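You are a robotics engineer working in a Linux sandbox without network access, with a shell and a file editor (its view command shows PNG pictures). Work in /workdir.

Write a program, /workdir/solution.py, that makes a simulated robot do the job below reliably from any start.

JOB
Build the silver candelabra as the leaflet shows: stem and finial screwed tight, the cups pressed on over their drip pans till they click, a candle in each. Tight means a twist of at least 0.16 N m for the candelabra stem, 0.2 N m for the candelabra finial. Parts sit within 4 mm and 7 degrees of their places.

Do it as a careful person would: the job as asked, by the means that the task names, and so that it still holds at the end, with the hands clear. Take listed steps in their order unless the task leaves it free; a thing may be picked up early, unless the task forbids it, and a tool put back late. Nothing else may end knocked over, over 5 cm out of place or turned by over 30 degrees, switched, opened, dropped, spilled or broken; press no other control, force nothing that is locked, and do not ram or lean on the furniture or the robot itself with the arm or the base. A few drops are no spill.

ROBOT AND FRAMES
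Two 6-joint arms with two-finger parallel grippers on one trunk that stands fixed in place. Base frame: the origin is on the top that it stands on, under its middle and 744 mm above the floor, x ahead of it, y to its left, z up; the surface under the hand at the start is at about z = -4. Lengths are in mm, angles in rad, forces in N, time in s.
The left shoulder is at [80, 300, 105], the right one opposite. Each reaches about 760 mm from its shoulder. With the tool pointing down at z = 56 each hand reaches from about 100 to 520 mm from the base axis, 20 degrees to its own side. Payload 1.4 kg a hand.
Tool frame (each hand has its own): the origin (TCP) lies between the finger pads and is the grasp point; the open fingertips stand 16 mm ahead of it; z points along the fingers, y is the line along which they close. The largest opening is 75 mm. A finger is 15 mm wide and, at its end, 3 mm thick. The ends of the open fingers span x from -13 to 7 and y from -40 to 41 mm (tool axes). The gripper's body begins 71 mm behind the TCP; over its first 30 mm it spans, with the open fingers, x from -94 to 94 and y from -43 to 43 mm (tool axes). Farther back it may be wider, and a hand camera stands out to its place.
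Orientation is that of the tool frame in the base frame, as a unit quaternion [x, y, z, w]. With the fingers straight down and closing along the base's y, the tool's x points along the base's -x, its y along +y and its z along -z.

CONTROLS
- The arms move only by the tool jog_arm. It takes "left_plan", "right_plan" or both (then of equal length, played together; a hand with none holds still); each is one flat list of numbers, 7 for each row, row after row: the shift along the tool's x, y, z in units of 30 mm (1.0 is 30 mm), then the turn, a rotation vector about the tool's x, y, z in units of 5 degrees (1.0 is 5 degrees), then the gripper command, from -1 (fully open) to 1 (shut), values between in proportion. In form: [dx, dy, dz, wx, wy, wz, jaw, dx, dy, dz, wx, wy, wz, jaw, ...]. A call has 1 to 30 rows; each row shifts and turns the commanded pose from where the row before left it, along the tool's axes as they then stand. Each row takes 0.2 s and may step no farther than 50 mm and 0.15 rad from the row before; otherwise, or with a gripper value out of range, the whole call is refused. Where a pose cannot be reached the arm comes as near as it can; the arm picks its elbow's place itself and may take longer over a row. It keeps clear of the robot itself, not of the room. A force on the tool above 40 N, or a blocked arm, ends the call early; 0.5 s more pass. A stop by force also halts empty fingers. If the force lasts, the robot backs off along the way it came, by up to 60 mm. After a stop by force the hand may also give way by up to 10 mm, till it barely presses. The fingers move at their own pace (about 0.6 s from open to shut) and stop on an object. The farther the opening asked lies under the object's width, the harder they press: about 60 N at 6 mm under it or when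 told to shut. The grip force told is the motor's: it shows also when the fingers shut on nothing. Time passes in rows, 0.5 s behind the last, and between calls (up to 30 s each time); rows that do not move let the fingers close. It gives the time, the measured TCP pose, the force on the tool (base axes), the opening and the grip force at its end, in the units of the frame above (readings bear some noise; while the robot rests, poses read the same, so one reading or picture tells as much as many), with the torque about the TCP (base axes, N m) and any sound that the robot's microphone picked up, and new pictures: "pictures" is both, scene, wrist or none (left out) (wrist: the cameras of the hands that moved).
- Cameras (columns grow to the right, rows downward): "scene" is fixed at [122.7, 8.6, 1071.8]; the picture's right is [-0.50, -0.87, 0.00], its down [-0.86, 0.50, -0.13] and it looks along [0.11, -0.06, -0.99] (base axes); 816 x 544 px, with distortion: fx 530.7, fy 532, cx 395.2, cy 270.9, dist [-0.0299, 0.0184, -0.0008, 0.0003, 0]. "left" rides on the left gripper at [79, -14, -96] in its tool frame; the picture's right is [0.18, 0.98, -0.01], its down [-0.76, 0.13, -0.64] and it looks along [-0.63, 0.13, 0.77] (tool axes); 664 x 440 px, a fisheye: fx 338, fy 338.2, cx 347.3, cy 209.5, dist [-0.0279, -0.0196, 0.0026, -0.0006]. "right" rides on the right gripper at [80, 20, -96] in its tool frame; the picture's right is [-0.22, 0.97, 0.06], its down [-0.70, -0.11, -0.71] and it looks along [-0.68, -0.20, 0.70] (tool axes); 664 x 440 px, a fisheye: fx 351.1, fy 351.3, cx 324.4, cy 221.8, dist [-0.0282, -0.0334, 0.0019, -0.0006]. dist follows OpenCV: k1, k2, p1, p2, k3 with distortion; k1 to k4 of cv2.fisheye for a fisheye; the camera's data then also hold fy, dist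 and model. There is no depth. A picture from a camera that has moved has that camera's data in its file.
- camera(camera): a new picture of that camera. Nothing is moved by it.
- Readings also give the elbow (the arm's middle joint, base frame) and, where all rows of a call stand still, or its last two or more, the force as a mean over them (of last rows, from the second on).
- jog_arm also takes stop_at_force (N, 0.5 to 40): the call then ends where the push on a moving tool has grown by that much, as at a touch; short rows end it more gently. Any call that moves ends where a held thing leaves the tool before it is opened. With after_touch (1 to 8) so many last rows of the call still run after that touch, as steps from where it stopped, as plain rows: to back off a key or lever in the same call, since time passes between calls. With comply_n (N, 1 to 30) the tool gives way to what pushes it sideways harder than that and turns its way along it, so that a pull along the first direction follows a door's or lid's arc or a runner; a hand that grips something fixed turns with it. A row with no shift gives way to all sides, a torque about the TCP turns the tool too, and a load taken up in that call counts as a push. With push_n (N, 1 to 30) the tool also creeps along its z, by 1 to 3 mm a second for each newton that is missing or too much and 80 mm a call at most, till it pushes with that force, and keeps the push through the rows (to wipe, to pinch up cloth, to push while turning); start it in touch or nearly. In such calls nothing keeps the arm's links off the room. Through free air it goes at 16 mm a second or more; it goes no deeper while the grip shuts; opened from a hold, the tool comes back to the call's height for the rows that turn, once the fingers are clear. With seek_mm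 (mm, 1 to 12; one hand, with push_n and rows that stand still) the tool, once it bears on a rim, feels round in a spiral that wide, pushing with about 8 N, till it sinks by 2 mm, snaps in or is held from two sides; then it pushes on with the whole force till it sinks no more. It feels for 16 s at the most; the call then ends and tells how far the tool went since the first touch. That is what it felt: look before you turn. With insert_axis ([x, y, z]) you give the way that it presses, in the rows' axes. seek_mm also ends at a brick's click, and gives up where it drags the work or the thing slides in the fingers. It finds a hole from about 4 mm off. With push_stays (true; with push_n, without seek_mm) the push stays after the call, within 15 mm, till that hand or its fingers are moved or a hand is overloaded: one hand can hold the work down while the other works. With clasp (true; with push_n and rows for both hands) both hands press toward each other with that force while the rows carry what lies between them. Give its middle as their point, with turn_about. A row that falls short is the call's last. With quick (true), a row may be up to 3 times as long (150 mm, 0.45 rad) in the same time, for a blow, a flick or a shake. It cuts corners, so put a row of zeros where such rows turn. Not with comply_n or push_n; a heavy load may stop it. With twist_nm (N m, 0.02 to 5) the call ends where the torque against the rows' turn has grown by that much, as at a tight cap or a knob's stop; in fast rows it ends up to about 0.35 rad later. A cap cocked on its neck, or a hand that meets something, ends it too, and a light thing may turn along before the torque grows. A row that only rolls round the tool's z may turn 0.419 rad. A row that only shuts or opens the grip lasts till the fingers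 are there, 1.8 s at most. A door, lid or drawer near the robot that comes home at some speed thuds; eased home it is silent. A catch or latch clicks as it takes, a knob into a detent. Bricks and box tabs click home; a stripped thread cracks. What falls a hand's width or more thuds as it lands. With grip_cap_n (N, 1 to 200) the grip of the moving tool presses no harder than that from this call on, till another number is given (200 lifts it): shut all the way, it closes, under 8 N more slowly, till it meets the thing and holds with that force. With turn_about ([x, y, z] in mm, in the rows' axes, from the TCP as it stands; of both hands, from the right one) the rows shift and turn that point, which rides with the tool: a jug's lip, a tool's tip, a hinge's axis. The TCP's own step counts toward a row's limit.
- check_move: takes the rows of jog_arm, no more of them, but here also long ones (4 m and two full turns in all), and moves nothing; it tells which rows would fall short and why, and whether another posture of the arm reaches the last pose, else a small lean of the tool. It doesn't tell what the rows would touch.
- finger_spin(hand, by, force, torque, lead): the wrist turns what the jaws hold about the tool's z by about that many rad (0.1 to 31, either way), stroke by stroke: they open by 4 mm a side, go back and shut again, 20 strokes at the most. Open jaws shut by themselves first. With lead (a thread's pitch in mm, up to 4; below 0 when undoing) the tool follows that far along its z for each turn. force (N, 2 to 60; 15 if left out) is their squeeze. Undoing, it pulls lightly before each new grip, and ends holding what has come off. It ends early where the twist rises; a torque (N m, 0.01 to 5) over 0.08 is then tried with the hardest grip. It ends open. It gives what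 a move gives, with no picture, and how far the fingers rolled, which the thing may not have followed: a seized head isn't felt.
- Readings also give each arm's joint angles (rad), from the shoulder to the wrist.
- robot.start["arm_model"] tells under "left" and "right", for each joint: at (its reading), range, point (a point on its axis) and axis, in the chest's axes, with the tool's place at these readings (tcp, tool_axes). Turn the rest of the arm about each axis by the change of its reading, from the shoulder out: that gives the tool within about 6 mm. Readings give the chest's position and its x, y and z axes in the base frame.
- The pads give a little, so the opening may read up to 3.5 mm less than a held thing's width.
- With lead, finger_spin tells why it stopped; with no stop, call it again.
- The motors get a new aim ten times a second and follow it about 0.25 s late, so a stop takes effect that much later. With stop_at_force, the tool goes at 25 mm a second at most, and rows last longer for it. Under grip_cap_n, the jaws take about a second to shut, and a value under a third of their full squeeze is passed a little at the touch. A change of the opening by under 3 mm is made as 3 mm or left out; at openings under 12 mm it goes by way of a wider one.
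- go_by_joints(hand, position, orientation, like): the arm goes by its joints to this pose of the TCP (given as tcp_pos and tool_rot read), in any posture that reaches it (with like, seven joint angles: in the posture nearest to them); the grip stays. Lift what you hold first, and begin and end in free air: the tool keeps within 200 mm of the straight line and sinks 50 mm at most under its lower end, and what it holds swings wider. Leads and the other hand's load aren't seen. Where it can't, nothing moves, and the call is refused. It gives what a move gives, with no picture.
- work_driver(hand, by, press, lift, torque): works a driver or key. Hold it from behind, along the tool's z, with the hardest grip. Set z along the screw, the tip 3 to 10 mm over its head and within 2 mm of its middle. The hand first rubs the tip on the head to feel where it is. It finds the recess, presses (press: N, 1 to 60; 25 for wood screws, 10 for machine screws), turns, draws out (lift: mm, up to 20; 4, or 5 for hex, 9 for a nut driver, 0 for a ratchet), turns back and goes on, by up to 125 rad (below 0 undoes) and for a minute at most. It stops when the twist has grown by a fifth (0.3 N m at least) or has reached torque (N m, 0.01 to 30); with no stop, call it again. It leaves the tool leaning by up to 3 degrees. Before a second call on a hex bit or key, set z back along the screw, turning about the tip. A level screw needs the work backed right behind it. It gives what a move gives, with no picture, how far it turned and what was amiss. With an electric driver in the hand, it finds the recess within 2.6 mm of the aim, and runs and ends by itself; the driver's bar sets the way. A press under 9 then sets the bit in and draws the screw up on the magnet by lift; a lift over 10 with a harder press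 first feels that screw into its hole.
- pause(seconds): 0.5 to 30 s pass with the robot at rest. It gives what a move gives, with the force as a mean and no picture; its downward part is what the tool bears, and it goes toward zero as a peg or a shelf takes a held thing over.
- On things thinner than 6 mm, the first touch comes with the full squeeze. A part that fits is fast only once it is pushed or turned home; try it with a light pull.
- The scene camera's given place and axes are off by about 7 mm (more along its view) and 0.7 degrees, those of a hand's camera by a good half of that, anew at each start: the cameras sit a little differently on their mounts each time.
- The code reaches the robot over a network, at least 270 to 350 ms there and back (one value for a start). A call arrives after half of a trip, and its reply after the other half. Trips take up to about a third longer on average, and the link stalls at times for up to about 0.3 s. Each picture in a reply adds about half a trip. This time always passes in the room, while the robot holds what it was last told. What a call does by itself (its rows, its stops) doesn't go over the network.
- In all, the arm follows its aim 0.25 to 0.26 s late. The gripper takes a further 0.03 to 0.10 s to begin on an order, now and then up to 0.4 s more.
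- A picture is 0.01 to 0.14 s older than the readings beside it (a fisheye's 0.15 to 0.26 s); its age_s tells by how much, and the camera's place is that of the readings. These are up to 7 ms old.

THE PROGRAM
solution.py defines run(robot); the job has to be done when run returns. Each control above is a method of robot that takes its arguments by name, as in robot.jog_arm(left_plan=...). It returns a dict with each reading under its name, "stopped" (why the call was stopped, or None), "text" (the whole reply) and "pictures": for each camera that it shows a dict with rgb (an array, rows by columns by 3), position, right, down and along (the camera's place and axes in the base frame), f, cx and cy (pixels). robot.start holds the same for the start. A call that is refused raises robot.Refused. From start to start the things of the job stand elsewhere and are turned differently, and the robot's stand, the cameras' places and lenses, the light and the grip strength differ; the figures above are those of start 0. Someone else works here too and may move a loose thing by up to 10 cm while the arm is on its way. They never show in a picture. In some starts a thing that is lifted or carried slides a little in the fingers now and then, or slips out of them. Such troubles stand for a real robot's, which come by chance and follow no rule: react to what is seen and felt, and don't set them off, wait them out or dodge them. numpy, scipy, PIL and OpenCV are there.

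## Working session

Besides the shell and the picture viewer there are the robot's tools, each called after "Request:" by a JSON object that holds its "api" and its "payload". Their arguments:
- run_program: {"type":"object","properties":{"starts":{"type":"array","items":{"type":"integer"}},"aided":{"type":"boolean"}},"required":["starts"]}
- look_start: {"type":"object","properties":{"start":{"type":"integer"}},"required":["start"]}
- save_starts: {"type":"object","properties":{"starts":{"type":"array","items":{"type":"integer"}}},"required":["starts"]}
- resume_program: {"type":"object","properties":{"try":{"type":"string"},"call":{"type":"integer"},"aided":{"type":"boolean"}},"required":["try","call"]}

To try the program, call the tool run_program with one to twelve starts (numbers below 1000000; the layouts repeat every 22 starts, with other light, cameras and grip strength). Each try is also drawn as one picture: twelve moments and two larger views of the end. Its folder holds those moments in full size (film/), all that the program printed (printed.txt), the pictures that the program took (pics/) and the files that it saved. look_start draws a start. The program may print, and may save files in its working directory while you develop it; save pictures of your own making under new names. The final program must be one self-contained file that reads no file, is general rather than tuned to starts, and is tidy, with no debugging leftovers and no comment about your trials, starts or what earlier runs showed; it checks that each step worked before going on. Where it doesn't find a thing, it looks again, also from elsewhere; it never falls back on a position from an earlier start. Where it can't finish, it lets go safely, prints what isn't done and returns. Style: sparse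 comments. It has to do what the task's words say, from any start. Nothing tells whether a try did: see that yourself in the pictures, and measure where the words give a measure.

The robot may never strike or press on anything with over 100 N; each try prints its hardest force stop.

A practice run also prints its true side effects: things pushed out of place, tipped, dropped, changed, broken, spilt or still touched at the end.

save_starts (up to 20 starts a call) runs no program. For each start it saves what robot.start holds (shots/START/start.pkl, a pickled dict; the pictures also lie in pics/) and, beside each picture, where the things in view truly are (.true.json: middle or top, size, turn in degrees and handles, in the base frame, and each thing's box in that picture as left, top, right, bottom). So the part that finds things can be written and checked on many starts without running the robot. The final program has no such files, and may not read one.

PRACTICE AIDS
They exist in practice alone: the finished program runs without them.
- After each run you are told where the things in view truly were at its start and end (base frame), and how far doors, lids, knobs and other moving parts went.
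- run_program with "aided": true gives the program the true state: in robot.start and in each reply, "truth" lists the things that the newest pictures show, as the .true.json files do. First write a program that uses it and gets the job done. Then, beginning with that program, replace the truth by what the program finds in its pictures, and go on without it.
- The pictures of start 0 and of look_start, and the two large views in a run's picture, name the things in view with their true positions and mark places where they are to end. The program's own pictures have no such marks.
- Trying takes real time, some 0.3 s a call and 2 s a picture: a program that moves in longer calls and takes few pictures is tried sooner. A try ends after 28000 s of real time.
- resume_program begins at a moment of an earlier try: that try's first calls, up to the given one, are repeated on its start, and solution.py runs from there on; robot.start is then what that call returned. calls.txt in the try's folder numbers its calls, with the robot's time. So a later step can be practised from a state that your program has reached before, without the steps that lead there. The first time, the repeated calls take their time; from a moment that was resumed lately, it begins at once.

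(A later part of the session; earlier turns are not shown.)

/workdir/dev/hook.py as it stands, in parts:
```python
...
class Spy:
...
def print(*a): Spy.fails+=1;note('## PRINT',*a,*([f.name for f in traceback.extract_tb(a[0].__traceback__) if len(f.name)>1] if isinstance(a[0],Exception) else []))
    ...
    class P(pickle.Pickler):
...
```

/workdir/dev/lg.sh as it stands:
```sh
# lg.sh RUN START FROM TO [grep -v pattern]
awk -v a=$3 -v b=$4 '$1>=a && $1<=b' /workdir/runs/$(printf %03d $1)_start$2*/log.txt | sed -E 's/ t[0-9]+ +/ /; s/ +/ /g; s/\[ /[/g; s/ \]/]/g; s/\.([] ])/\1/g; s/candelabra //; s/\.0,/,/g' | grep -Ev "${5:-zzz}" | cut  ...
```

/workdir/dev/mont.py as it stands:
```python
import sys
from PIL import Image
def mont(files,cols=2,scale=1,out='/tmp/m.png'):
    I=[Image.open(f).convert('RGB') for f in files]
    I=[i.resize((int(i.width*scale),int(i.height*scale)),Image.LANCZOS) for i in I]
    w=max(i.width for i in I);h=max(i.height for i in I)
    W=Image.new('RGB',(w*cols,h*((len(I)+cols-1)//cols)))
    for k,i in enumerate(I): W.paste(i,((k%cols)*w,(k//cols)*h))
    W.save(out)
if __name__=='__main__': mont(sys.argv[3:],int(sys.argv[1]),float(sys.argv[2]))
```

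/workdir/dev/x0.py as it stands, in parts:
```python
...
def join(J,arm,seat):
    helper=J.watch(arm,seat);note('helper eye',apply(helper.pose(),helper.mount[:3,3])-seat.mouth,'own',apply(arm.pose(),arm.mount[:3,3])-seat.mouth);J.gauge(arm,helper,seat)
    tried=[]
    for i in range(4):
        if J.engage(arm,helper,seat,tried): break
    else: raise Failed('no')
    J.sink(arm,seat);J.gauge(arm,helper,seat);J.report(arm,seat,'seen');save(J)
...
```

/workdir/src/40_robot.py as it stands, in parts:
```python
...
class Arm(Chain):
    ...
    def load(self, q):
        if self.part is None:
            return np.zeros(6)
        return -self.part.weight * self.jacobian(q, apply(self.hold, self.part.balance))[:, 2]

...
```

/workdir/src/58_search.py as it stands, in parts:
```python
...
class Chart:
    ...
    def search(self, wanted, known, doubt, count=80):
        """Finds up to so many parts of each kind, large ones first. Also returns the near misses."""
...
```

```bash
cd /workdir; cat > dev/ol.py <<'E'
# ol.py RUN [START]: one-line outline
import sys,re,glob
for f in sorted(glob.glob('/workdir/runs/%03d_start%s/log.txt'%(int(sys.argv[1]),sys.argv[2] if len(sys.argv)>2 else '*')),key=lambda f:int(re.search(r'start(\d+)',f)[1])):
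    o=[]
    for l in open(f):
        w=l.split()
        if '## PRINT' in l: o.append('\n  !%s %s\n '%(w[0],' '.join(x for x in w[4:] if x not in('the','build','install','carry','send','follow'))[:110]))
        elif '## CRASH' in l: o.append('CRASH@'+w[0])
        elif '# carry' in l: m=re.search(r'\] ([lr]) \d+ (\S+) (\S+) (\w+)',l);o.append('%s:%s%s%s%s'%(w[0],w[4][:2],m[1].upper(),'_'*(m[4]=='table'),'[%.0f,%.0f]'%(float(m[2]),float(m[3])) if float(m[2])+float(m[3])>5 else ''))
        elif '# examine' in l: o.append('ex')
        elif '# explored' in l: o.append(w[1]+''.join(w[4:-2]))
        elif '# end' in l: o.append(' '.join([w[1]]+w[4:]))
    t=' '.join(o);print('==',f.split('/')[3][9:],t if len(t)<1300 else t[:1100]+' ... '+t[-200:])
E
python3 dev/ol.py 27
```

```text
== 0 t226{} 103:stL 205:huR ex 252:fiR_ 
  !259 right arm stopped: row 1 (row 1: arm would meet other arm; short by 3.0 mm and 0.017 rad) pick trim
  273:fiR_ 
  !277 right arm stopped: row 8 (row 8: arm would meet other arm; short by 3.0 mm and 0.0 rad) pick
  291:fiL_ 310:fiR 462:arL 505:arL ex 550:arL_ 568:arR 604:arL 640:arR 
  !732 arm does not go in insert
  
  !744 arm is gone recover set_down put_down
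  755:arR[3,2] 
  !787 arm is gone insert sink check_hold
  t1955 real 2565 busy 2293 cpu 190 mem 355
== 2 t272{} ex 120:stR 219:huR 250:fiL 
  !373 finial does not go in insert
  396:fiR 532:arL 570:arL_ 589:arR 623:arR 659:arL 690:arL 725:paR 
  !762 path is out of reach insert engage
  
  !773 path is out of reach recover set_down put_down let_go
  786:paL 
  !792 path is out of reach pick
  808:paR 857:paR 911:paR 947:paL[18,2] 986:cuR 
  !1021 right arm stopped: row 1 (row 1: arm would meet other arm; short by 18.0 mm and 0.07 rad) insert press
  t2428 real 3439 busy 3137 cpu 224 mem 363
== 3 t234{} 103:stL_ 120:stL 220:huL 251:fiR 393:arL 
  !458 path is out of reach insert engage go
  
  !465 arm is gone recover set_down put_down check_hold
  475:arR_ 495:arL 531:arL 579:arL_ 597:arR 
  !653 arm is gone insert check_seat
  692:arL_ 708:arR 759:arL 795:arL 909:paR 942:paL 
  !948 left arm stopped: row 3 (row 3: arm would meet other arm; short by 8.0 mm and 0.017 rad) pick
  964:paR 
  !971 right arm stopped: row 8 (row 8: arm would meet robot's body; short by 9.0 mm and 0.035 rad) pick reach move
  t2328 real 3308 busy 2992 cpu 228 mem 359
== 11 t227{} 103:stL 203:huR 239:fiL 380:arL_ 400:arR 432:arR 464:arL 496:arL ex 531:arL_ 549:arR 583:arL_ 602:arR[1,4] 634:paR 670:paR 
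  !679 pan sits badly in fingers insert
  700:paL 
  !705 left arm stopped: row 10 (row 10: arm would meet other arm; short by 22.0 mm and 0.052 rad) pick reach move
  719:paR 757:paL 
  !764 left arm stopped: row 10 (row 10: arm would meet other arm; short by 21.0 mm and 0.052 rad) pick reach move
  778:paR 
  !785 right arm stopped: row 7 (row 7: arm would meet robot's body; short by 6.0 mm and 0.035 rad) pick reach move
  799:paL 
  !806 left arm stopped: row 3 (row 3: arm would meet other arm; short by 23.0 mm and 0.07 rad) pick reach move
  t1989 real 2664 busy 2371 cpu 219 mem 364
== 14 t229{} 103:stL 202:huL_ 220:huL_ 236:huL_ 253:huL 
  !277 left arm stopped: row 2 (row 2: arm would meet other arm; short by 5.0 mm and 0.017 rad) insert engage go
  304:huR_ 322:huL 357:fiL 498:arL 534:arL 590:arL_ 611:arR 647:arL ex 701:arL_ 720:arR 765:paL 
  !822 pan is gone insert check_seat
  848:paR 885:paL 921:paL 
  !945 left arm stopped: row 1 (row 1: arm would meet other arm; short by 4.0 mm and 0.0 rad) insert engage trim
  969:paR_ 985:paL_ 1005:paL_ 1021:paR_ 1042:paR_ 1059:paL_ 1078:paL_ 1094:paL_ 1111:paL_ 1127:paL_ 1143:paL_ 1159:paL_ 1175:paL_ 1191:paL_ 1208:paL_ 1225:paL_ 1241:paL_ 1258:paL_ 1274:paL_ 1291:paL_ 1308:paL_ 1325:paL_ 1341:paL_ 1357:paL_ 1373:paR_ 1394:paL_ 
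  !1400 pan is gone pick
  ex 1424:paL_ 1444:paL_ 1460:paL_ 1477:paL_ 1494:paL_ 1510:paL_ 1526:paL_ 1544:paL_ 1562:paL_ 1579:paL_ 1596:paL_ 1614:paL_ 1631:paL_ 1649:paL_ 1666:paL_ 1683:paL_ 1700:paL_ 1718:paL_ 1735:paL_ 1752:paL_ 1770:paL_ 1788:paL_ 1805:paL_ 1821:paL_ 1839:paL_ 1856:paL_ 1873:paL_ 1891:paL_ 1907:paL_ 1924:paL_ 1940:paL_ 1957:paL_ 1974:paL_ 1993:paL_ 2010:paL_ 2027:paL_ 2043:paL_ 2 ... 4:paL_ 3011:paL_ 3028:paL_ 3044:paL_ 3061:paL_ 3078:paL_ 3094:paL_ 3110:paL_ 
  !3127 Stopped, as too much has gone wrong. Not done: 4 candle, 2 pan, 4 cup.
  t6366 real 7504 busy 6919 cpu 514 mem 355
== 15 t222{} 103:stL_ 119:stR 221:huL 256:fiL_ 
  !267 finial is gone set_down put_down reach move check_hold
  294:fiL_ 310:fiR 448:arL 
  !486 path is out of reach insert let_go
  513:arR 547:arR_ 
  !556 path is out of reach pick
  
  !558 arm is gone recover set_down put_down reach move check_hold
  583:arR[1,8] 619:arL 
  !631 arm is gone pick
  t1599 real 2062 busy 1808 cpu 184 mem 349
```

```bash
cd /workdir; echo "STOP=lambda k,B:Spy.fails>=5 or Spy.now>3300" > dev/xr.py; cat > dev/en.py <<'E'
import sys,re,glob
# en.py 'RUNGLOB' [kind] [min tries]
for f in sorted(glob.glob(f'/workdir/runs/{sys.argv[1]}/log.txt')):
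    items=[]
    for l in open(f):
        w=l.split()
        if len(w)<3: continue
        if '# carry' in l and 'seat' in l or (not items and w[2]=='insert'): items.append([w[4] if len(w)>4 else '?',f.split('/')[3][9:]+'@'+w[0]+' '+(w[4] if len(w)>4 else ''),0])
        m=re.search(r'^\d+ t\d+ +([a-z]+) ?(\d*) \[([^\]]*)\] tilt',l)
        if m and m[1] not in('stop','more','stroke') and items:
            v=[float(x) for x in m[3].split()];items[-1][2]+=m[1]=='start'
            items[-1][1]+=('\n   %s '%w[0] if m[1]=='start' and items[-1][2]>1 else ' ')+(m[1][:2]+m[2]+('(%.0f,%.0f,%.0f)'%tuple(v) if m[1] not in('sink','press') else '=%.0f'%v[2])).replace('-0','0')
    for k,t,n in items:
        if (len(sys.argv)<3 or k in sys.argv[2]) and n>=(int(sys.argv[3]) if len(sys.argv)>3 else 1): print(t)
    print(f.split('/')[3],' '.join('%s%d'%(k[:2],n) for k,t,n in items))
E
python3 dev/en.py '027_*' 'stem hub finial pan cup'
```

```text
0@103 stem st(2,-2,17) la(1,-2,12) sl(-2,-3,7) up(-1,-2,6) si0=4 se(0,0,5)
0@205 hub st(-2,0,22) la(-1,-1,19) sl(1,0,12) up(0,1,0) si0=0 se(-1,0,0)
0@310 finial st(-1,0,16) la(0,0,11) sl(1,1,9) sl(2,1,9) sl(0,0,8) sl(0,0,8) up(1,0,8) si0=8 si1=9 si2=9 se(1,-1,8)
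027_start0 st1 hu1 fi1 ar1 ar1 ar1 ar1 ar6 ar1
11@103 stem st(-4,0,16) la(-2,-1,7) up(0,-1,5) si0=5 se(0,1,6)
11@203 hub st(-1,0,24) la(2,1,16) up(1,0,6) si0=0 si0=1 se(0,0,0)
11@239 finial st(-2,-1,15) la(-4,-2,11) sl(-3,-1,10) sl(0,0,9) sl(0,0,8) up(2,-1,8) si0=7 se(0,0,7)
11@634 pan st(-2,0,20) la(-2,-2,15) sl(1,-1,15) sl(2,-1,11) up(2,-4,4) si0=-1 si0=-1 se(2,2,-2)
11@719 pan st(-2,0,20) la(-3,1,14) sl(-1,0,14) sl(2,0,10) up(1,0,1) si0=-2 si0=-1 se(0,0,-2)
027_start11 st1 hu1 fi1 ar1 ar1 ar1 ar1 ar1 ar1 pa1 pa0 pa0 pa1 pa0 pa0 pa0
14@103 stem st(-2,0,18) la(-5,-1,14) sl(-1,0,12) sl(0,0,10) sl(1,0,9) up(1,0,6) si0=6 se(0,0,6)
14@253 hub st(-2,-1,22)
14@322 hub st(-2,0,22) la(0,0,18) sl(0,0,15) up(0,0,6) si0=0 si0=-1 se(0,0,-1)
14@357 finial st(-2,0,14) la(-4,0,11) sl(-2,0,12) sl(2,0,9) up(2,-1,8) si0=7 si0=7 se(0,1,8)
14@765 pan st(-3,0,20) la(-4,0,12) up(1,1,7) si0=-3 si0=-2 se(3,-2,-3)
   805 st(3,0,19) la(0,1,15) sl(-4,1,12) up(-7,2,9) si0=8 si0=7 si1=8 si2=7 se(-2,2,10) si0=10 si1=10 si2=10
14@848 pan st(-2,0,19) la(0,0,14) sl(2,0,13) up(2,3,1) si0=-1 si0=-1 se(0,-1,-1)
14@885 pan st(-2,-2,18) la(-2,-2,14) sl(-2,-1,13) sl(0,2,10) up(-1,2,2) si0=-1 si0=-2 se(-1,-2,-1)
027_start14 st1 hu1 hu1 fi1 ar1 ar2 ar1 ar1 ar2 pa2 pa1 pa1 pa0
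15@119 stem st(-2,-2,16) la(-2,-4,14) sl(0,1,11) sl(0,1,9) up(0,1,6) si0=6 se(0,0,5)
15@221 hub st(-2,0,20) la(-1,1,11) up(0,0,0) si0=-1 se(0,1,0)
15@310 finial st(-3,-1,14) la(-1,-3,10) sl(0,0,9) sl(1,-1,9) sl(1,-1,9) sl(4,-1,9) up(1,-2,9) si0=9 si1=9 si2=8 se(0,-1,8)
027_start15 st1 hu1 fi1 ar1 ar1 ar1 ar0
2@120 stem st(-2,0,18) la(-2,0,14) sl(1,-1,11) sl(1,-1,10) up(1,-1,7) si0=6 se(0,0,5)
2@219 hub st(-2,0,22) la(-1,-1,18) sl(1,0,12) up(0,0,4) si0=0 si0=0 se(-1,0,0)
2@250 finial st(-1,-2,19) la(-1,-6,13) sl(-1,-1,11) sl(-2,0,11) sl(-2,0,11) sl(-2,0,10) up(-2,0,11)
   294 st(0,0,17) la(-2,0,9) sl(0,0,8) up(-1,-1,5) si0=6 se(0,0,8)
   311 st(0,0,10) la(-1,0,9) sl(2,0,10) sl(1,0,10) sl(0,0,9) sl(1,0,11) up(0,1,9)
   328 st(3,0,15) la(-3,-1,10) sl(-2,1,7) up(-3,0,6) si0=6 se(-1,0,8)
   345 st(3,2,12) la(1,0,11) sl(3,0,11) sl(3,0,11) sl(4,-1,11) up(4,0,8) si0=8 se(0,0,9)
   365 st(2,1,13) la(1,-2,12) sl(0,-1,10) sl(0,-1,11) sl(-1,-1,10) sl(-1,-1,10) up(-1,-1,9)
2@396 finial st(2,0,14) la(4,0,12) sl(0,-1,10) sl(-1,-2,9) sl(-1,-2,10) sl(-1,-2,10) up(0,-1,8) si0=8 se(0,0,7)
2@725 pan st(0,-1,19) la(-1,-1,14) sl(1,-2,12) up(1,0,11) si0=10 si1=11 si2=4 si0=4 si1=3 si2=2 se(4,3,8)
2@808 pan st(-2,0,19) la(-3,0,13) sl(1,1,6) up(1,2,0) si0=-2 si0=-3 se(-5,1,-1)
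   845 st(3,0,19) la(1,1,16) sl(0,1,15) sl(-5,0,10) up(-5,0,-1) si0=-2 se(0,1,-2)
2@857 pan st(-2,-1,19) la(-3,0,14) sl(1,1,10) up(-1,-2,1) si0=-2 si0=-2 se(3,2,-4)
   888 st(2,0,19) la(0,-1,12) up(2,0,11) si0=10 si1=10 si2=10 se(0,-3,14)
   899 st(-2,0,19) la(-3,1,16) sl(1,-1,11) up(-1,-4,3) si0=-1 si0=-1 se(0,0,-1)
2@911 pan st(-2,-1,20) la(0,-1,12) up(1,-1,6) si0=-1 si0=-2 se(1,-1,-1)
2@947 pan st(0,-2,19) la(2,-2,15) sl(2,0,15) sl(2,1,15) sl(2,3,11) up(2,2,1) si0=-1 si0=-2 se(1,0,-3)
2@986 cup st(-2,-1,16) la(-3,2,12) sl(0,1,8) up(0,2,0) si0=-1 se(0,0,1) pr6=1 pr10=-1
027_start2 st1 hu1 fi6 fi1 ar1 ar1 ar1 ar1 ar1 pa1 pa0 pa2 pa3 pa1 pa1 cu1
3@120 stem st(-2,0,17) la(-3,0,13) sl(0,1,9) up(1,2,5) si0=5 se(0,0,5)
3@220 hub st(-2,0,21) la(0,0,18) sl(2,0,15) up(1,0,6) si0=-1 si0=0 se(0,0,-1)
3@251 finial st(-2,0,15) la(-2,0,12) sl(0,0,8) sl(1,0,8) up(1,1,9) si0=8 si1=9 si2=9 se(1,0,8)
3@909 pan st(-3,0,21) la(-2,1,14) sl(-1,-1,14) sl(1,-1,14) sl(2,2,9) up(1,3,0) si0=-1 se(0,0,-1)
027_start3 st1 hu1 fi1 ar3 ar1 ar2 ar2 ar2 ar1 ar6 pa1 pa0 pa0
```

```bash
cd /workdir; export OMP_NUM_THREADS=1; sh dev/lg.sh 27 14 765 822 'anchor . host[4-9]|sink|inspect'; R=runs/027_start14; python3 dev/mont.py 6 0.75 $(ls $R/f07[789]*gauge* $R/f08[012]*gauge* $R/f08[012]*check*)
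```

```text
765 T arm [304, 98, 145.0] yaw 157.0 tilt 2 d [1.3 2 -1.8]
765 anchor r host3 0.30 [0 0.3 -0.2] [-0.1 -0.1 0.1]
765 anchor l host3 0.27 [-0.1 0.1 0.1] [0.1 0 0.2]
765 check_seat rl arm 0.26 [0.2 0.3 0.6] [0 -1.1 0.3]
765 # seated arm [-0.1 -0.3 0.6] 1.1 False
765 # carry pan [213 -61 19] l 8 0.1 0.2 seat [447 33 159] lean 33
770 pick l pan 0.44 [-1.2 -0.6 -0.4] [1.5 0.1 -0.2]
776 find_hold l pan 0.43 [0.3 6.5 1] [0.4 0.3 0.6]
776 picked 47.5
776 T drip pan [215, -29, 53.0] yaw 24.0 tilt 0 d [1.5 -0.8 -5.1]
776 insert
782 find_hold l pan 0.36 [-0.4 -0.2 -0.1] [0.3 0.5 0.7]
782 anchor l host1 0.34 [0 -0.3 -0.3] [0.1 0.1 -0]
782 anchor r host1 0.25 [-0.3 -0.2 0.3] [0.3 0.1 -0.2]
782 gauge lr pan 0.34 [4.8 -5.5 -1.9] [-0.8 -0.6 0.2]
782 T drip pan [455, 37, 200.0] yaw 61.0 tilt 2 d [2.1 4 -1.3]
787 find_hold l pan 0.38 [0.2 -0.6 -0.1] [0.6 0.5 0.2]
787 anchor l host1 0.27 [-0.2 -0.3 -0.2] [0.1 -0.3 0.1]
787 anchor r host1 0.27 [0.2 0.3 0.2] [0.3 -0 0.2]
787 gauge lr pan 0.33 [2.3 -0.5 -0.2] [-0.4 0.6 -0.5]
787 T drip pan [447, 39, 183.0] yaw 60.0 tilt 6 d [0.4 4.5 0.7]
789 start [-2.8 -0.3 20.2] tilt [-0.3 -5.7 -0] F [-0.2 0.5 -1.5]
790 landed [-4.2 0.5 11.5] tilt [0.2 -6.5 0.5] F [3.8 -2 2.5]
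791 upright [1.4 1.2 7.4] tilt [0.4 -0.7 0] F [-3 1.7 -2.7]
795 find_hold l pan 0.37 [0.5 -0.6 -0.2] [0.5 -0.1 0.2]
795 anchor l host1 0.23 [0.3 -0.1 -0.1] [-0.1 0.4 0.2]
795 anchor r host1 0.29 [-0.2 -0.1 -0.1] [0.2 -0.2 0.2]
795 gauge lr pan 0.28 [0.9 -0.6 -0.3] [-0.3 0.2 -0.8]
795 T drip pan [449, 37, 163.0] yaw 60.0 tilt 1 d [0.2 6.9 1.7]
795 seen [3.2 -1.9 -3.4] tilt [-0 0.3 -0.6] F [1.1 -0.8 2.5]
801 find_hold l pan 0.36 [0 0 -0] [0.2 -0.2 -0.2]
801 anchor l host1 0.23 [0.1 -0.1 0.1] [0 -0.3 -0.1]
801 anchor r host1 0.25 [-0.1 -0.5 0.3] [0.3 0.2 -0.2]
801 gauge lr pan 0.28 [2.2 -3.1 -1.5] [-0.7 -0.2 -1]
801 T drip pan [450, 40, 180.0] yaw 61.0 tilt 8 d [-1.3 9.7 4]
805 start [3.2 -0.2 19.2] tilt [0.4 6 -0.1] F [-0.1 0.3 -1.3]
806 landed [-0.5 0.7 15.1] tilt [0.2 7.3 0.1] F [3.8 -2.8 2.6]
807 slid [-3.7 0.6 12.2] tilt [0.1 7.8 0.1] F [4.6 -3.2 2.3]
808 upright [-7.3 1.6 9.1] tilt [0.2 0.7 0.1] F [2.8 -2 2.9]
814 find_hold l pan 0.38 [0.6 -0.6 -0.1] [-0.4 -0.5 -0.3]
814 anchor l host1 0.18 [-0 -0.1 -0.1] [-0.1 0.1 -0.1]
814 anchor r host1 0.28 [-0.2 -0.3 -0.4] [0.3 0 0]
814 gauge lr pan 0.28 [0.3 -0.1 -0.2] [-0.1 0.1 -0.3]
814 T drip pan [444, 45, 177.0] yaw 61.0 tilt 2 d [-1.3 9.2 2]
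814 seen [-2.5 1.6 10.2] tilt [-0.3 -1.1 -0.8] F [3.2 -1.8 5]
819 !! {'heard': 'thud'}
822 T drip pan [497, 12, 1.0] yaw -179.0 tilt 0 d [50.3 -21.2 -163.7]
822 anchor l host1 0.26 [0.3 -0.3 0.7] [-0.2 -0 -0.4]
822 anchor r host1 0.29 [0.1 -0.4 0.2] [0.2 0.1 0.2]
822 check_seat lr pan 0.05 [0.3 0.3 -3.4] [0.4 0.7 0.4]
822 ## PRINT the pan is gone build install carry insert check_seat
822 # recover
```

View /tmp/m.png

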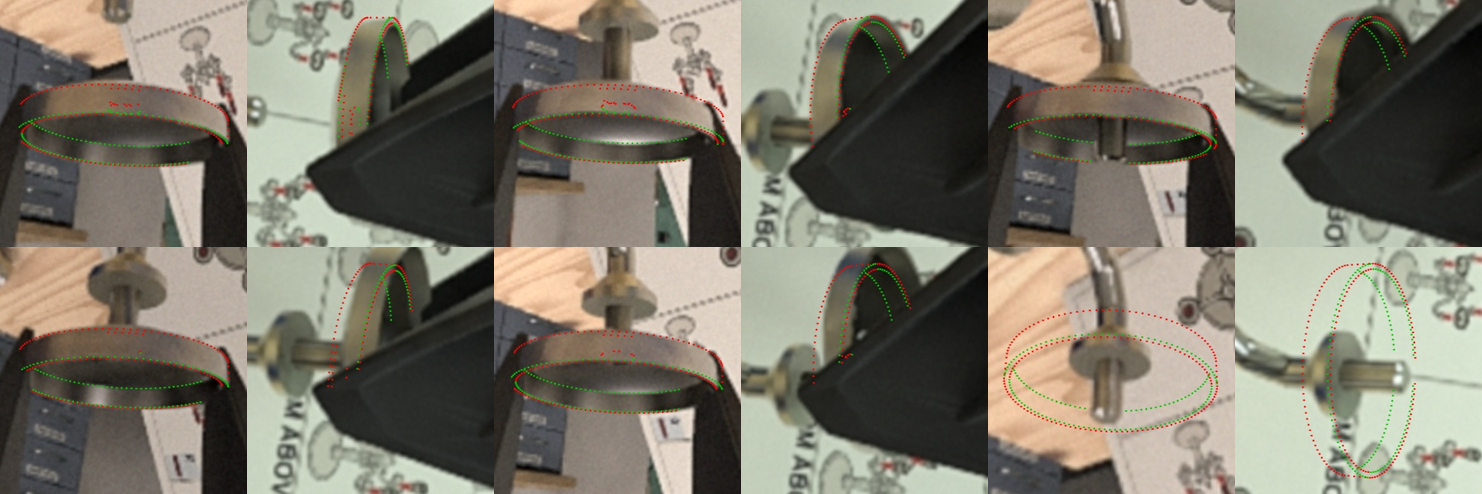

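```bash
cd /workdir; export OMP_NUM_THREADS=1; sh dev/lg.sh 27 14 780 802 | grep 'host[4-9]'; R=runs/027_start14; python3 dev/mont.py 4 1.1 $(ls $R/f079[45]*anchor* $R/f080[01]*anchor*)
```

```text
782 anchor l host8 0.30 [-0.2 -2.9 1.3] [0 0.5 -0.3]
782 anchor r host8 0.31 [-0.1 0.1 0.2] [-0.1 -0 0.4]
787 anchor l host8 0.15 [0.7 -0.7 1.2] [-0 0 0]
787 anchor r host8 0.32 [0.4 0.7 0] [-0 -0.2 0.5]
795 anchor l host8 0.12 [2.4 2 0.6] [-0.1 0.2 0]
795 anchor r host8 0.34 [0.1 0 -0.4] [-0.2 -0.1 0.4]
801 anchor l host8 0.15 [0.2 -0.2 2.2] [0 0 -0.3]
801 anchor r host8 0.33 [0.2 -0 0.1] [-0.2 -0.1 0.4]
```

View /tmp/m.png

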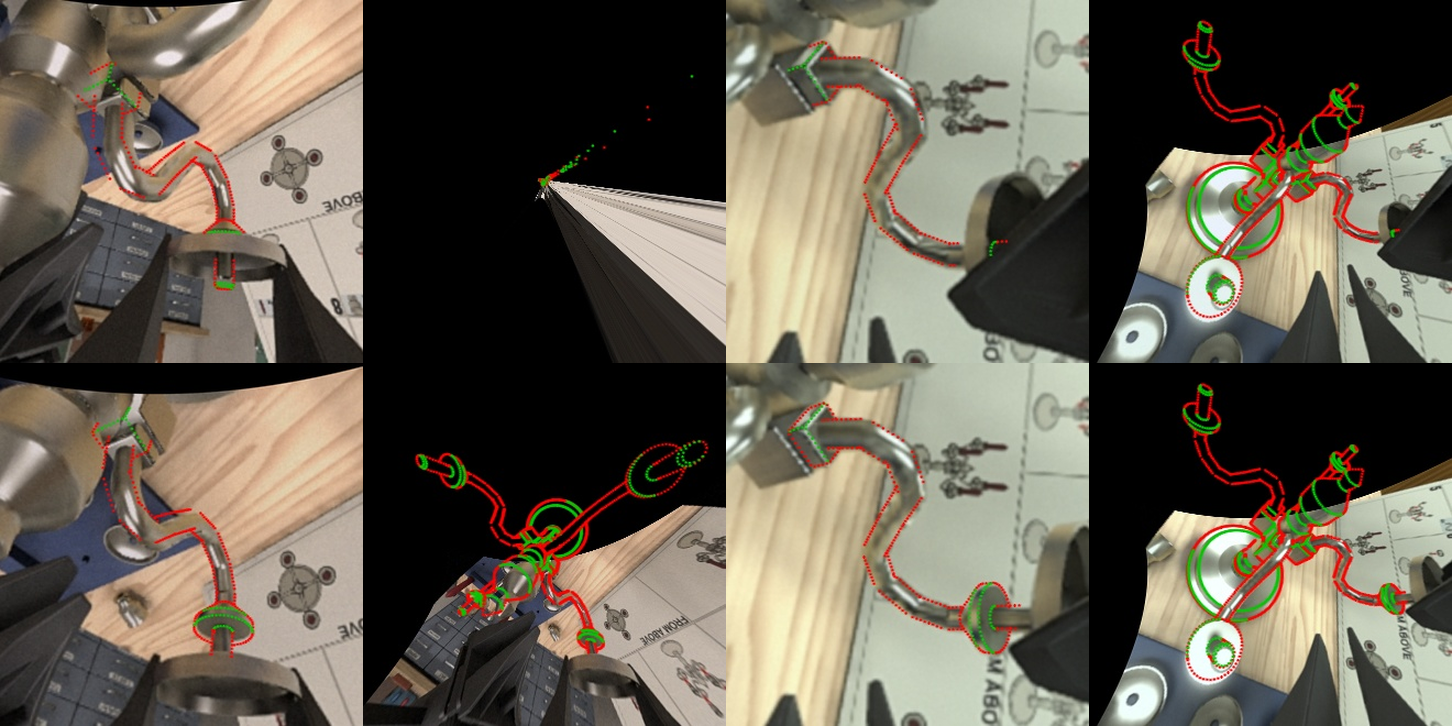

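```bash
cd /workdir; export OMP_NUM_THREADS=1; grep -h -B1 'picked \(4\|50\|51\)' runs/027_*/log.txt | grep picked | awk '{print $4}' | sort | uniq -c | tr '\n' ' '; echo; python3 dev/en.py '027_*' arm 2 | grep -v '^027'
```

```text
      3 47.1      15 47.2       1 47.3       3 47.4      13 47.5       6 47.7      10 47.9       3 48.0       1 48.1       1 49.0       3 49.4       4 49.6       3 49.8       7 49.9       7 50.1      10 50.2       6 50.4      18 50.5      12 50.7       4 50.8       9 50.9 
0@640 arm st(-2,2,22) la(2,3,6) up(3,10,-22)
   675 st(0,-2,23) la(0,0,6) up(1,3,-4) si0=-8 se(-3,3,-10)
   687 st(0,2,23) la(2,0,16) sl(1,0,11) up(1,4,-9) si0=-33 se(4,34,-23)
   702 st(0,-2,23) la(-1,1,8) up(0,4,-8) si0=-44 se(1,18,-45)
   717 st(0,2,23) la(0,6,7) up(3,9,-21)
   726 st(1,-2,22) la(2,1,6) up(3,2,-4) si0=-6 se(3,3,-6)
14@534 arm st(-1,3,21) la(-3,-1,22) sl(-2,-3,21) sl(-2,-3,21) sl(-2,-3,21) sl(-2,-4,20) up(-4,-4,22)
   573 st(0,-2,21) la(-2,-4,21) sl(0,1,16) up(3,1,13) si0=8 si0=5 si0=5 si1=-1 si0=0 se(1,0,0)
14@720 arm st(-2,2,23) la(0,2,14) up(-1,3,0) si0=-1 se(0,5,0)
   752 st(1,-2,23) la(0,-2,19) sl(0,2,20) sl(0,4,16) up(1,4,5) si0=0 si0=1 se(0,3,0)
3@393 arm st(-7,-1,29) la(-7,-4,13) up(-8,-1,9) si0=4 si0=2 si0=2 si1=2 se(-6,-1,2)
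   437 st(4,6,21) la(1,4,8) up(3,3,4) si0=2 si0=2 si1=-1 si0=-4 si0=-5 se(10,5,-3)
   457 st(1,3,22) la(0,2,13)
3@531 arm st(-2,2,24) la(-4,-2,21) sl(-1,-4,21) up(-4,-4,21)
   567 st(-1,-2,22) la(0,-3,20) sl(-1,1,16) up(0,2,5) si0=0 si0=0 se(-1,2,0)
3@597 arm st(-3,-1,20) la(-2,-1,13) up(-6,2,1) si0=-7 se(-11,1,-6)
   639 st(-4,2,24) la(-3,-2,23) sl(-1,-3,17) sl(1,-4,17) up(1,1,3) si0=-18 se(2,2,-21)
3@708 arm st(-1,2,22) la(-2,0,19) sl(-1,0,13) up(-1,0,6) si0=0 si0=0 se(0,4,0)
   747 st(0,-3,22) la(2,-3,20) sl(1,1,15) up(1,2,4) si0=1 si0=1 se(0,2,0)
3@795 arm st(-2,-2,22) la(-1,0,19) sl(-1,-2,14) up(-1,-3,3) si0=0 si0=-1 se(-2,-5,0)
   831 st(0,-2,24) la(-2,-2,22) sl(-2,2,21) sl(-1,4,21) up(-1,4,20)
   843 st(-2,2,24) la(-1,1,19) sl(1,-2,19) sl(3,-4,19) up(2,-2,19)
   856 st(-1,-3,23) la(-2,-2,21) sl(-3,1,21) sl(-2,3,20) sl(-3,5,20) up(1,0,1) si0=-21 se(3,3,-19)
   876 st(0,2,22) la(-2,0,19) sl(0,-2,18) sl(-1,-4,17) sl(-2,-6,16) up(-1,-5,16) si0=16 si1=8 si0=8 si1=-1 si0=-1 se(-1,-6,-2)
   899 st(-1,0,3) la(2,1,0) up(2,0,-3) si0=-1 se(0,-2,0)
```

```bash
cd /workdir; export OMP_NUM_THREADS=1; cat > dev/hd.py <<'E'
# hd.py RUN START: belief of hub vs truth whenever it changes
import sys,glob,pickle,numpy as np
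last=None
for f in sorted(glob.glob('/workdir/runs/%03d_start%s/v*.pkl'%(int(sys.argv[1]),sys.argv[2]))):
    d=pickle.load(open(f,'rb'));T=[t for t in d['truth'] if t['name']=='candelabra hub'];P=[p for k,p,pl in d['parts'] if k=='hub' and pl]
    if T and P:
        v=np.r_[T[0]['centre']-P[0][:3,3]-[0,0,11],(T[0]['yaw']-np.degrees(np.arctan2(P[0][1,0],P[0][0,0]))+45)%90-45]
        if last is None or np.abs(v-last).max()>2.5: print('%s(%.0f,%.0f,%.0f;%.0f)'%(f[-8:-4],*v),end=' ');last=v
print()
E
for s in 0 2 3 11 14 15; do echo -n "$s: "; python3 dev/hd.py 27 $s | cut -c1-600; done; sh dev/lg.sh 27 0 640 680 'sink|check'
```

```text
0: 0244(-2,-2,-2;1) 0462(-1,-2,-2;-2) 
2: 0255(1,2,-1;-0) 0340(3,5,-1;1) 0399(2,2,-2;0) 
3: 0256(0,-4,-2;-0) 0658(-7,-19,-2;19) 0671(-7,-17,-2;13) 0682(0,-5,-2;-0) 0893(-3,-5,0;-1) 0903(-6,-5,-2;-0) 0975(0,-5,-2;-0) 
11: 0244(2,-1,-1;1) 
14: 0362(2,4,-1;1) 0498(-3,4,-1;-2) 0501(2,4,-1;2) 
15: 0261(-6,1,-0;-0) 0492(53,29,-1;-5) 0505(49,28,-1;-2) 0518(-6,2,-1;1) 
640 T arm [385, -92, 146.0] yaw -124.0 tilt 2 d [-1 -1.7 -3.1]
640 anchor l host6 0.36 [-0.9 -0.7 0.2] [0.1 0.2 -0.3]
640 anchor l host3 0.31 [0.2 0.2 0.2] [0.1 0.1 0]
640 anchor r host6 0.28 [-0.1 -0.1 -0.1] [-0.1 0.1 -0.4]
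640 anchor r host3 0.32 [0.1 -0.2 0.5] [-0 0.2 -0.1]
640 # seated arm [-0.4 -0.6 0.3] 2.0 False
640 # carry arm [220 199 15] r 881 1.2 2.3 seat [403 -29 139] lean 80
645 pick r arm 0.33 [-0.5 1.5 -0.4] [0.2 -0.9 1.3]
650 find_hold r arm 0.25 [5.9 4.5 -3] [4 0.6 -1.7]
650 picked 7.0
650 T arm [206, 174, 48.0] yaw -91.0 tilt 74 d [-11.4 -8.4 0.1]
650 insert
656 find_hold r arm 0.22 [-0.6 -0.3 -0] [-0.1 0.2 0.5]
656 anchor r host7 0.36 [-0.3 -1.5 -0.7] [-0.2 0.2 -0.1]
656 anchor r host4 0.32 [0.1 -0.3 0] [-0.1 -0 0.3]
656 anchor l host7 0.31 [-0.2 -0.5 0.8] [0.2 0.3 -0.3]
656 anchor l host4 0.32 [0.1 -0.1 0.1] [-0 0.3 -0.3]
656 gauge rl arm 0.12 [0.9 -0.2 -0.6] [-0.6 -1.9 0.2]
656 T arm [351, -1, 196.0] yaw 152.0 tilt 17 d [-11 0.5 7.1]
661 find_hold r arm 0.27 [1.6 -1.2 -0.8] [-0.8 -0.1 -2.1]
661 anchor r host7 0.37 [0.4 -0.1 -0.1] [0.1 0.2 -0]
661 anchor r host4 0.34 [0.5 -0.1 -0.3] [-0.1 -0.2 -0.1]
661 anchor l host7 0.29 [-0.1 -0.1 -0.2] [0.2 0.2 -0.3]
661 anchor l host4 0.32 [0 0 0.1] [-0.1 0.3 -0.4]
661 gauge rl arm 0.13 [5.4 -1.3 -1.3] [-0.4 -0.4 -0.2]
661 T arm [359, -4, 176.0] yaw 154.0 tilt 18 d [-16.7 4.5 8.7]
666 start [-2.3 1.9 22.1] tilt [5.3 5.1 -0.3] F [0.6 -0.5 -1]
667 landed [1.5 3.1 6.1] tilt [6.7 4.5 0.6] F [-0.8 0.1 0.8]
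668 upright [2.6 10.2 -22.4] tilt [4.5 -0.4 -0.1] F [-0.6 1 1.2]
672 find_hold r arm 0.26 [-0.8 -0.2 -0] [1 0.5 0.8]
672 anchor r host7 0.28 [1 -0.6 -0.9] [0 -0.4 -0.1]
672 anchor r host4 0.27 [0.8 0.1 -0.2] [0.1 -0.2 -0.2]
672 anchor l host7 0.30 [0 0 0] [0.3 0.3 -0.2]
672 anchor l host4 0.32 [-0.1 0.1 0.2] [-0.1 0.2 -0.3]
672 gauge rl arm 0.13 [-2.1 0.4 0] [-0 0 0.3]
672 T arm [352, -5, 181.0] yaw 154.0 tilt 20 d [-13 0.9 9]
675 start [-0.2 -1.9 23.1] tilt [-7.5 -0.8 1.3] F [-0.5 -0.2 -0.9]
676 landed [0.4 0.2 6.4] tilt [-4.9 -0 -0.2] F [0.3 0 1.3]
677 upright [0.9 2.8 -3.6] tilt [1.1 0.1 0] F [0 -0.4 -1.7]
680 find_hold r arm 0.25 [-0.5 -0.1 -0.5] [-1.3 0.9 1.8]
680 anchor r host7 0.33 [0.3 2.2 -0.8] [-0.2 0.2 -0.1]
680 anchor r host4 0.28 [0.6 -0 0.3] [-0.3 -0.1 -0.1]
680 anchor l host7 0.29 [0.2 -0.4 -0.3] [0.2 0.3 -0.1]
680 anchor l host4 0.32 [-0.1 0.3 0.2] [-0 0.4 -0.4]
680 gauge rl arm 0.14 [6.2 -1.3 -1.9] [0.2 0.8 -0.9]
680 T arm [353, -5, 152.0] yaw 156.0 tilt 21 d [-18.4 5 12.2]
680 seen [-3.3 2.8 -10.1] tilt [2.6 -1 0.9] F [-0 -0.4 3.4]
```

```bash
cd /workdir; export OMP_NUM_THREADS=1; R=runs/027_start0; S=runs/027_start3; python3 dev/mont.py 4 1.1 $R/f0645_pick* $R/f0650_find* $R/f065[56]_gauge* $(ls $S/f07[23]*gauge* | tail -4); sh dev/lg.sh 27 3 708 740 'sink|check|host[5-9]'
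```

```text
708 put_down l arm 0.34 [0.9 -1.3 -0.3] [0.1 2 -0]
708 # carry arm [109 99 8] r 189 0.5 0.1 seat [236 -2 141] lean 71
713 pick r arm 0.29 [-0.4 1.7 0.2] [-3.2 0.8 0.7]
717 find_hold r arm 0.32 [0.2 -0.1 0.5] [2.3 -0.9 -2.8]
717 picked 7.4
717 T arm [120, 99, 49.0] yaw 109.0 tilt 82 d [-0 -3.8 -1]
717 insert
720 !! refused go_by_joints it found no way there; nothing moved
723 find_hold r arm 0.35 [0 -0.6 -0.1] [-1.1 0.2 1.8]
723 anchor r host3 0.35 [0 -0.2 -0] [0.3 -0 0.1]
723 anchor l host3 0.33 [-0 -0.3 -0.3] [-0.3 -0.1 0]
723 gauge rl arm 0.27 [0.1 0.1 -0.1] [-0.3 0.4 -0.2]
723 T arm [195, 15, 194.0] yaw 152.0 tilt 1 d [1.3 -4.9 -1.7]
727 find_hold r arm 0.30 [-0.2 -0.3 -0.1] [0.1 -0.3 0.1]
727 anchor r host3 0.36 [0.3 -0 0.1] [0.2 -0.1 0.1]
727 anchor l host3 0.34 [-0 -0.3 -0.3] [-0.3 -0.2 -0.1]
727 gauge rl arm 0.25 [1.9 1 0.3] [0.8 -1.4 -0.4]
727 T arm [202, 12, 169.0] yaw 150.0 tilt 6 d [-0.2 -5.5 -1.4]
730 start [-1.3 1.7 22.4] tilt [3.5 4.7 -0.7] F [0.8 -0.5 -0.7]
731 landed [-1.5 0.2 18.8] tilt [4.5 5.4 0.1] F [0.1 -0.2 2.1]
732 slid [-0.8 0.1 12.9] tilt [5.7 5.3 -0.1] F [0.7 -3.6 -1.9]
733 upright [-1.3 0.3 6.2] tilt [0.4 0.4 -0.2] F [1.3 5.4 0.4]
737 find_hold r arm 0.40 [-0.6 -1.5 1] [-0.4 -0.1 -1.4]
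737 anchor r host3 0.35 [1 -0.1 0.1] [-0.1 -0.4 0.1]
737 anchor l host3 0.30 [0.3 -0.2 -0.3] [-0.6 0.1 0.1]
737 gauge rl arm 0.29 [-0.2 -0.4 -0.5] [0.2 0.7 -1.7]
737 T arm [201, 12, 150.0] yaw 151.0 tilt 1 d [1.6 -3.7 -0.9]
737 seen [0.4 4.1 0.1] tilt [0.1 -0.2 -3.2] F [-1.6 -2.2 5.6]
```

View /tmp/m.png

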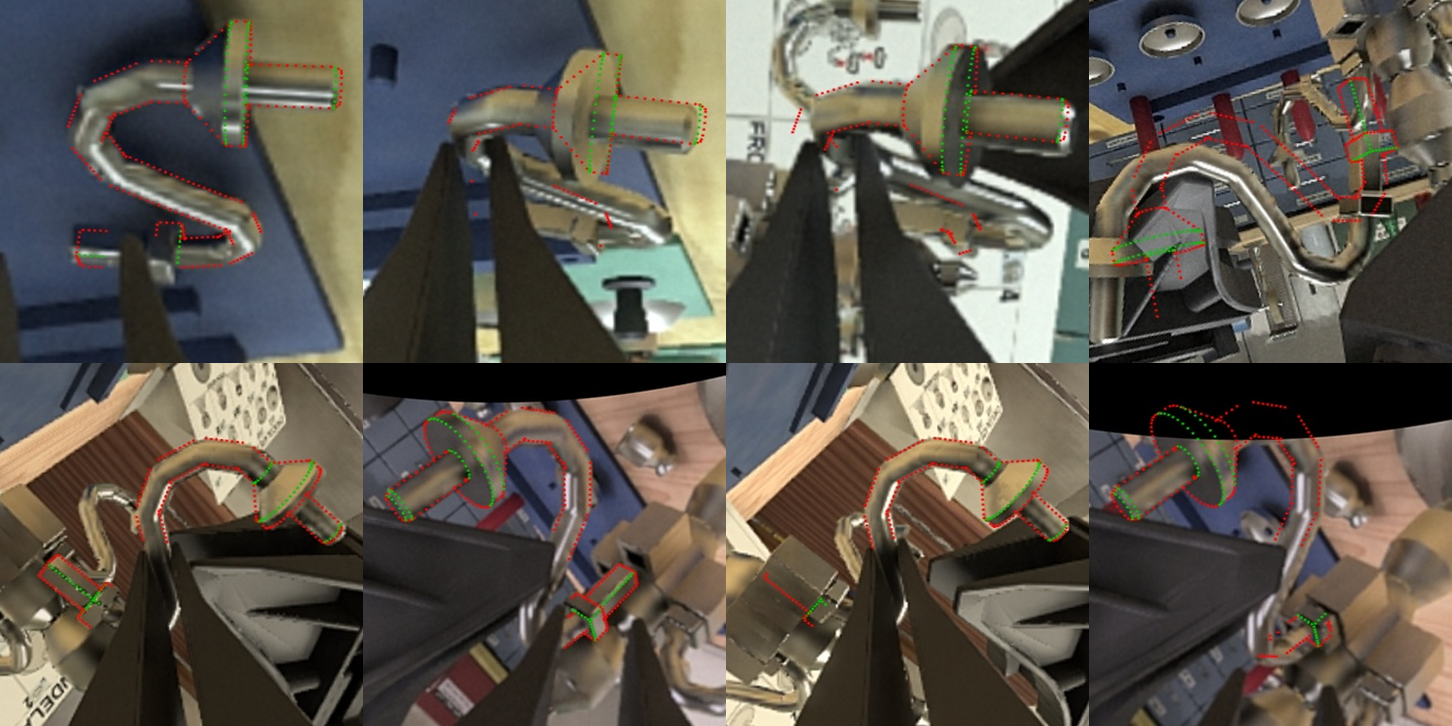

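```bash
cd /workdir; export OMP_NUM_THREADS=1; X='sink|check|host[1-3] |inspect|refused|slid'; sh dev/lg.sh 27 3 401 425 "$X"; echo; sh dev/lg.sh 27 3 605 650 "$X|anchor"; S=runs/027_start3; python3 dev/mont.py 4 1.1 $(ls $S/f04[01]*gauge* | tail -2) $(ls $S/f06[1234]*gauge* | sed -n '3,4p;7,10p')
```

```text
401 find_hold l arm 0.31 [-0.3 0.7 -0.9] [-0.4 1.2 -0]
401 picked 7.2
401 T arm [217, 257, 45.0] yaw -15.0 tilt 98 d [2 -4.3 -0]
401 insert
407 find_hold l arm 0.19 [-0.6 -0.1 1.7] [1.7 -1.3 5.8]
407 find_hold l arm 0.30 [-0.8 -2.2 -1.2] [-1.4 1.8 10]
407 anchor l host4 0.42 [-2.9 0 0.2] [-0.3 -0.1 -0.2]
407 anchor r host4 0.37 [-6.3 0.1 -0.1] [0.1 0.2 -0.1]
407 gauge lr arm 0.27 [1.6 1.7 0.2] [-0.1 0 -0.6]
407 T arm [304, -45, 184.0] yaw -39.0 tilt 4 d [-2.9 -5.1 -1.8]
412 find_hold l arm 0.08 [0.4 0.4 0.8] [0.2 -1.8 1.4]
412 find_hold l arm 0.10 [-1.3 4 6] [-3.2 -2.9 1.5]
412 find_hold l arm 0.09 [-5.7 0.1 -1.1] [3.4 -8.2 0.5]
412 find_hold l arm 0.10 [4.7 2.5 2.5] [0.8 -1 3.3]
412 find_hold l arm 0.12 [2.7 -0.7 -3.1] [1.6 -1.2 2.4]
412 find_hold l arm 0.08 [-3.4 0.7 4.9] [-3.2 3.7 -4.1]
412 find_hold l arm 0.11 [0.7 -3.3 -4.8] [-2.8 12.5 -8.5]
412 find_hold l arm 0.08 [-3.7 -4.4 -3.2] [-5.7 1.9 -0.5]
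412 anchor l host4 0.41 [3.5 1.6 -0.5] [-0.1 -0 -0.2]
412 anchor r host4 0.36 [2.2 -0.1 0] [0 0.2 -0]
412 gauge lr arm 0.08 [0 -0.3 0.8] [1.2 -0.6 -0.3]
412 T arm [287, -47, 175.0] yaw -24.0 tilt 6 d [0.6 -1 -2.6]
417 start [-6.9 -0.9 29.1] tilt [6 1.6 -0.4] F [-8.3 2.6 1]
419 landed [-7.1 -4.1 13.4] tilt [7.5 2.1 -1.2] F [-3.8 3.3 3.1]
420 upright [-8.2 -0.8 9.2] tilt [-0.1 0.6 -0.3] F [-7.5 1.6 1.9]

607 find_hold r arm 0.33 [0.8 -0.8 -0.4] [1.1 1.4 -1.7]
607 picked 7.6
607 T arm [422, -114, 51.0] yaw 56.0 tilt 82 d [-2.4 -5.9 -1.2]
607 insert
613 find_hold r arm 0.26 [0.6 -3.5 1.2] [1.4 0.4 2]
613 gauge rl arm 0.22 [1 0.3 -0.7] [0.2 -0.9 2.5]
613 T arm [208, 46, 181.0] yaw 153.0 tilt 4 d [-1.5 -3.8 -2.9]
618 find_hold r arm 0.27 [-0.4 -0.4 -1.2] [0.9 -0.7 0.3]
618 gauge rl arm 0.27 [-1.1 0.1 -0.9] [0.2 -0.2 4.9]
618 T arm [216, 42, 163.0] yaw 147.0 tilt 10 d [3.3 -0.9 -1.1]
623 start [-2.8 -1 19.5] tilt [-5.2 5.4 2.1] F [-2.5 -1.2 -1.4]
624 landed [-2.3 -0.6 12.8] tilt [-4.3 5.1 -0.2] F [1.1 -1.8 1.4]
625 upright [-6.3 2.2 0.9] tilt [1.3 0.5 -0.7] F [-0.6 -0.3 -2.8]
628 find_hold r arm 0.26 [0.9 -1.5 1.5] [1.1 -2.3 -2.1]
628 gauge rl arm 0.20 [0.1 0.2 -0.1] [0.2 0.2 -0.2]
628 T arm [227, 37, 141.0] yaw 150.0 tilt 4 d [-0.5 -1.4 -3]
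628 seen [-10.7 0.8 -6.5] tilt [-1.9 0.1 -2.5] F [-0 1 0.9]
634 find_hold r arm 0.20 [-0.2 -0.6 0.1] [-0.2 0.5 0.6]
634 gauge rl arm 0.18 [0.4 -0.2 -0.5] [0.1 0.8 -1.3]
634 T arm [223, 44, 169.0] yaw 153.0 tilt 3 d [-0.5 -1.3 -4.3]
639 start [-3.7 1.6 23.5] tilt [6.2 4.5 -0.4] F [1.6 -0.8 -0.2]
642 landed [-2.9 -2.5 23.1] tilt [2.7 4.5 -1.4] F [1.4 -2.5 3]
645 upright [1 1 3.1] tilt [2.1 0.1 1.1] F [0.4 2.4 0]
648 find_hold r arm 0.17 [0.5 -1.9 -0.1] [0.1 2.5 2.1]
648 find_hold r arm 0.22 [3.7 1.4 -0.2] [1.4 2.3 6.8]
648 gauge rl arm 0.17 [-0.3 -0 0.8] [-0.2 -1.5 1.6]
648 T arm [211, 42, 126.0] yaw 160.0 tilt 2 d [-3 -1.6 -3.4]
648 seen [2.4 1.7 -21] tilt [3.1 0.4 9.4] F [0.5 0.6 1.2]
```

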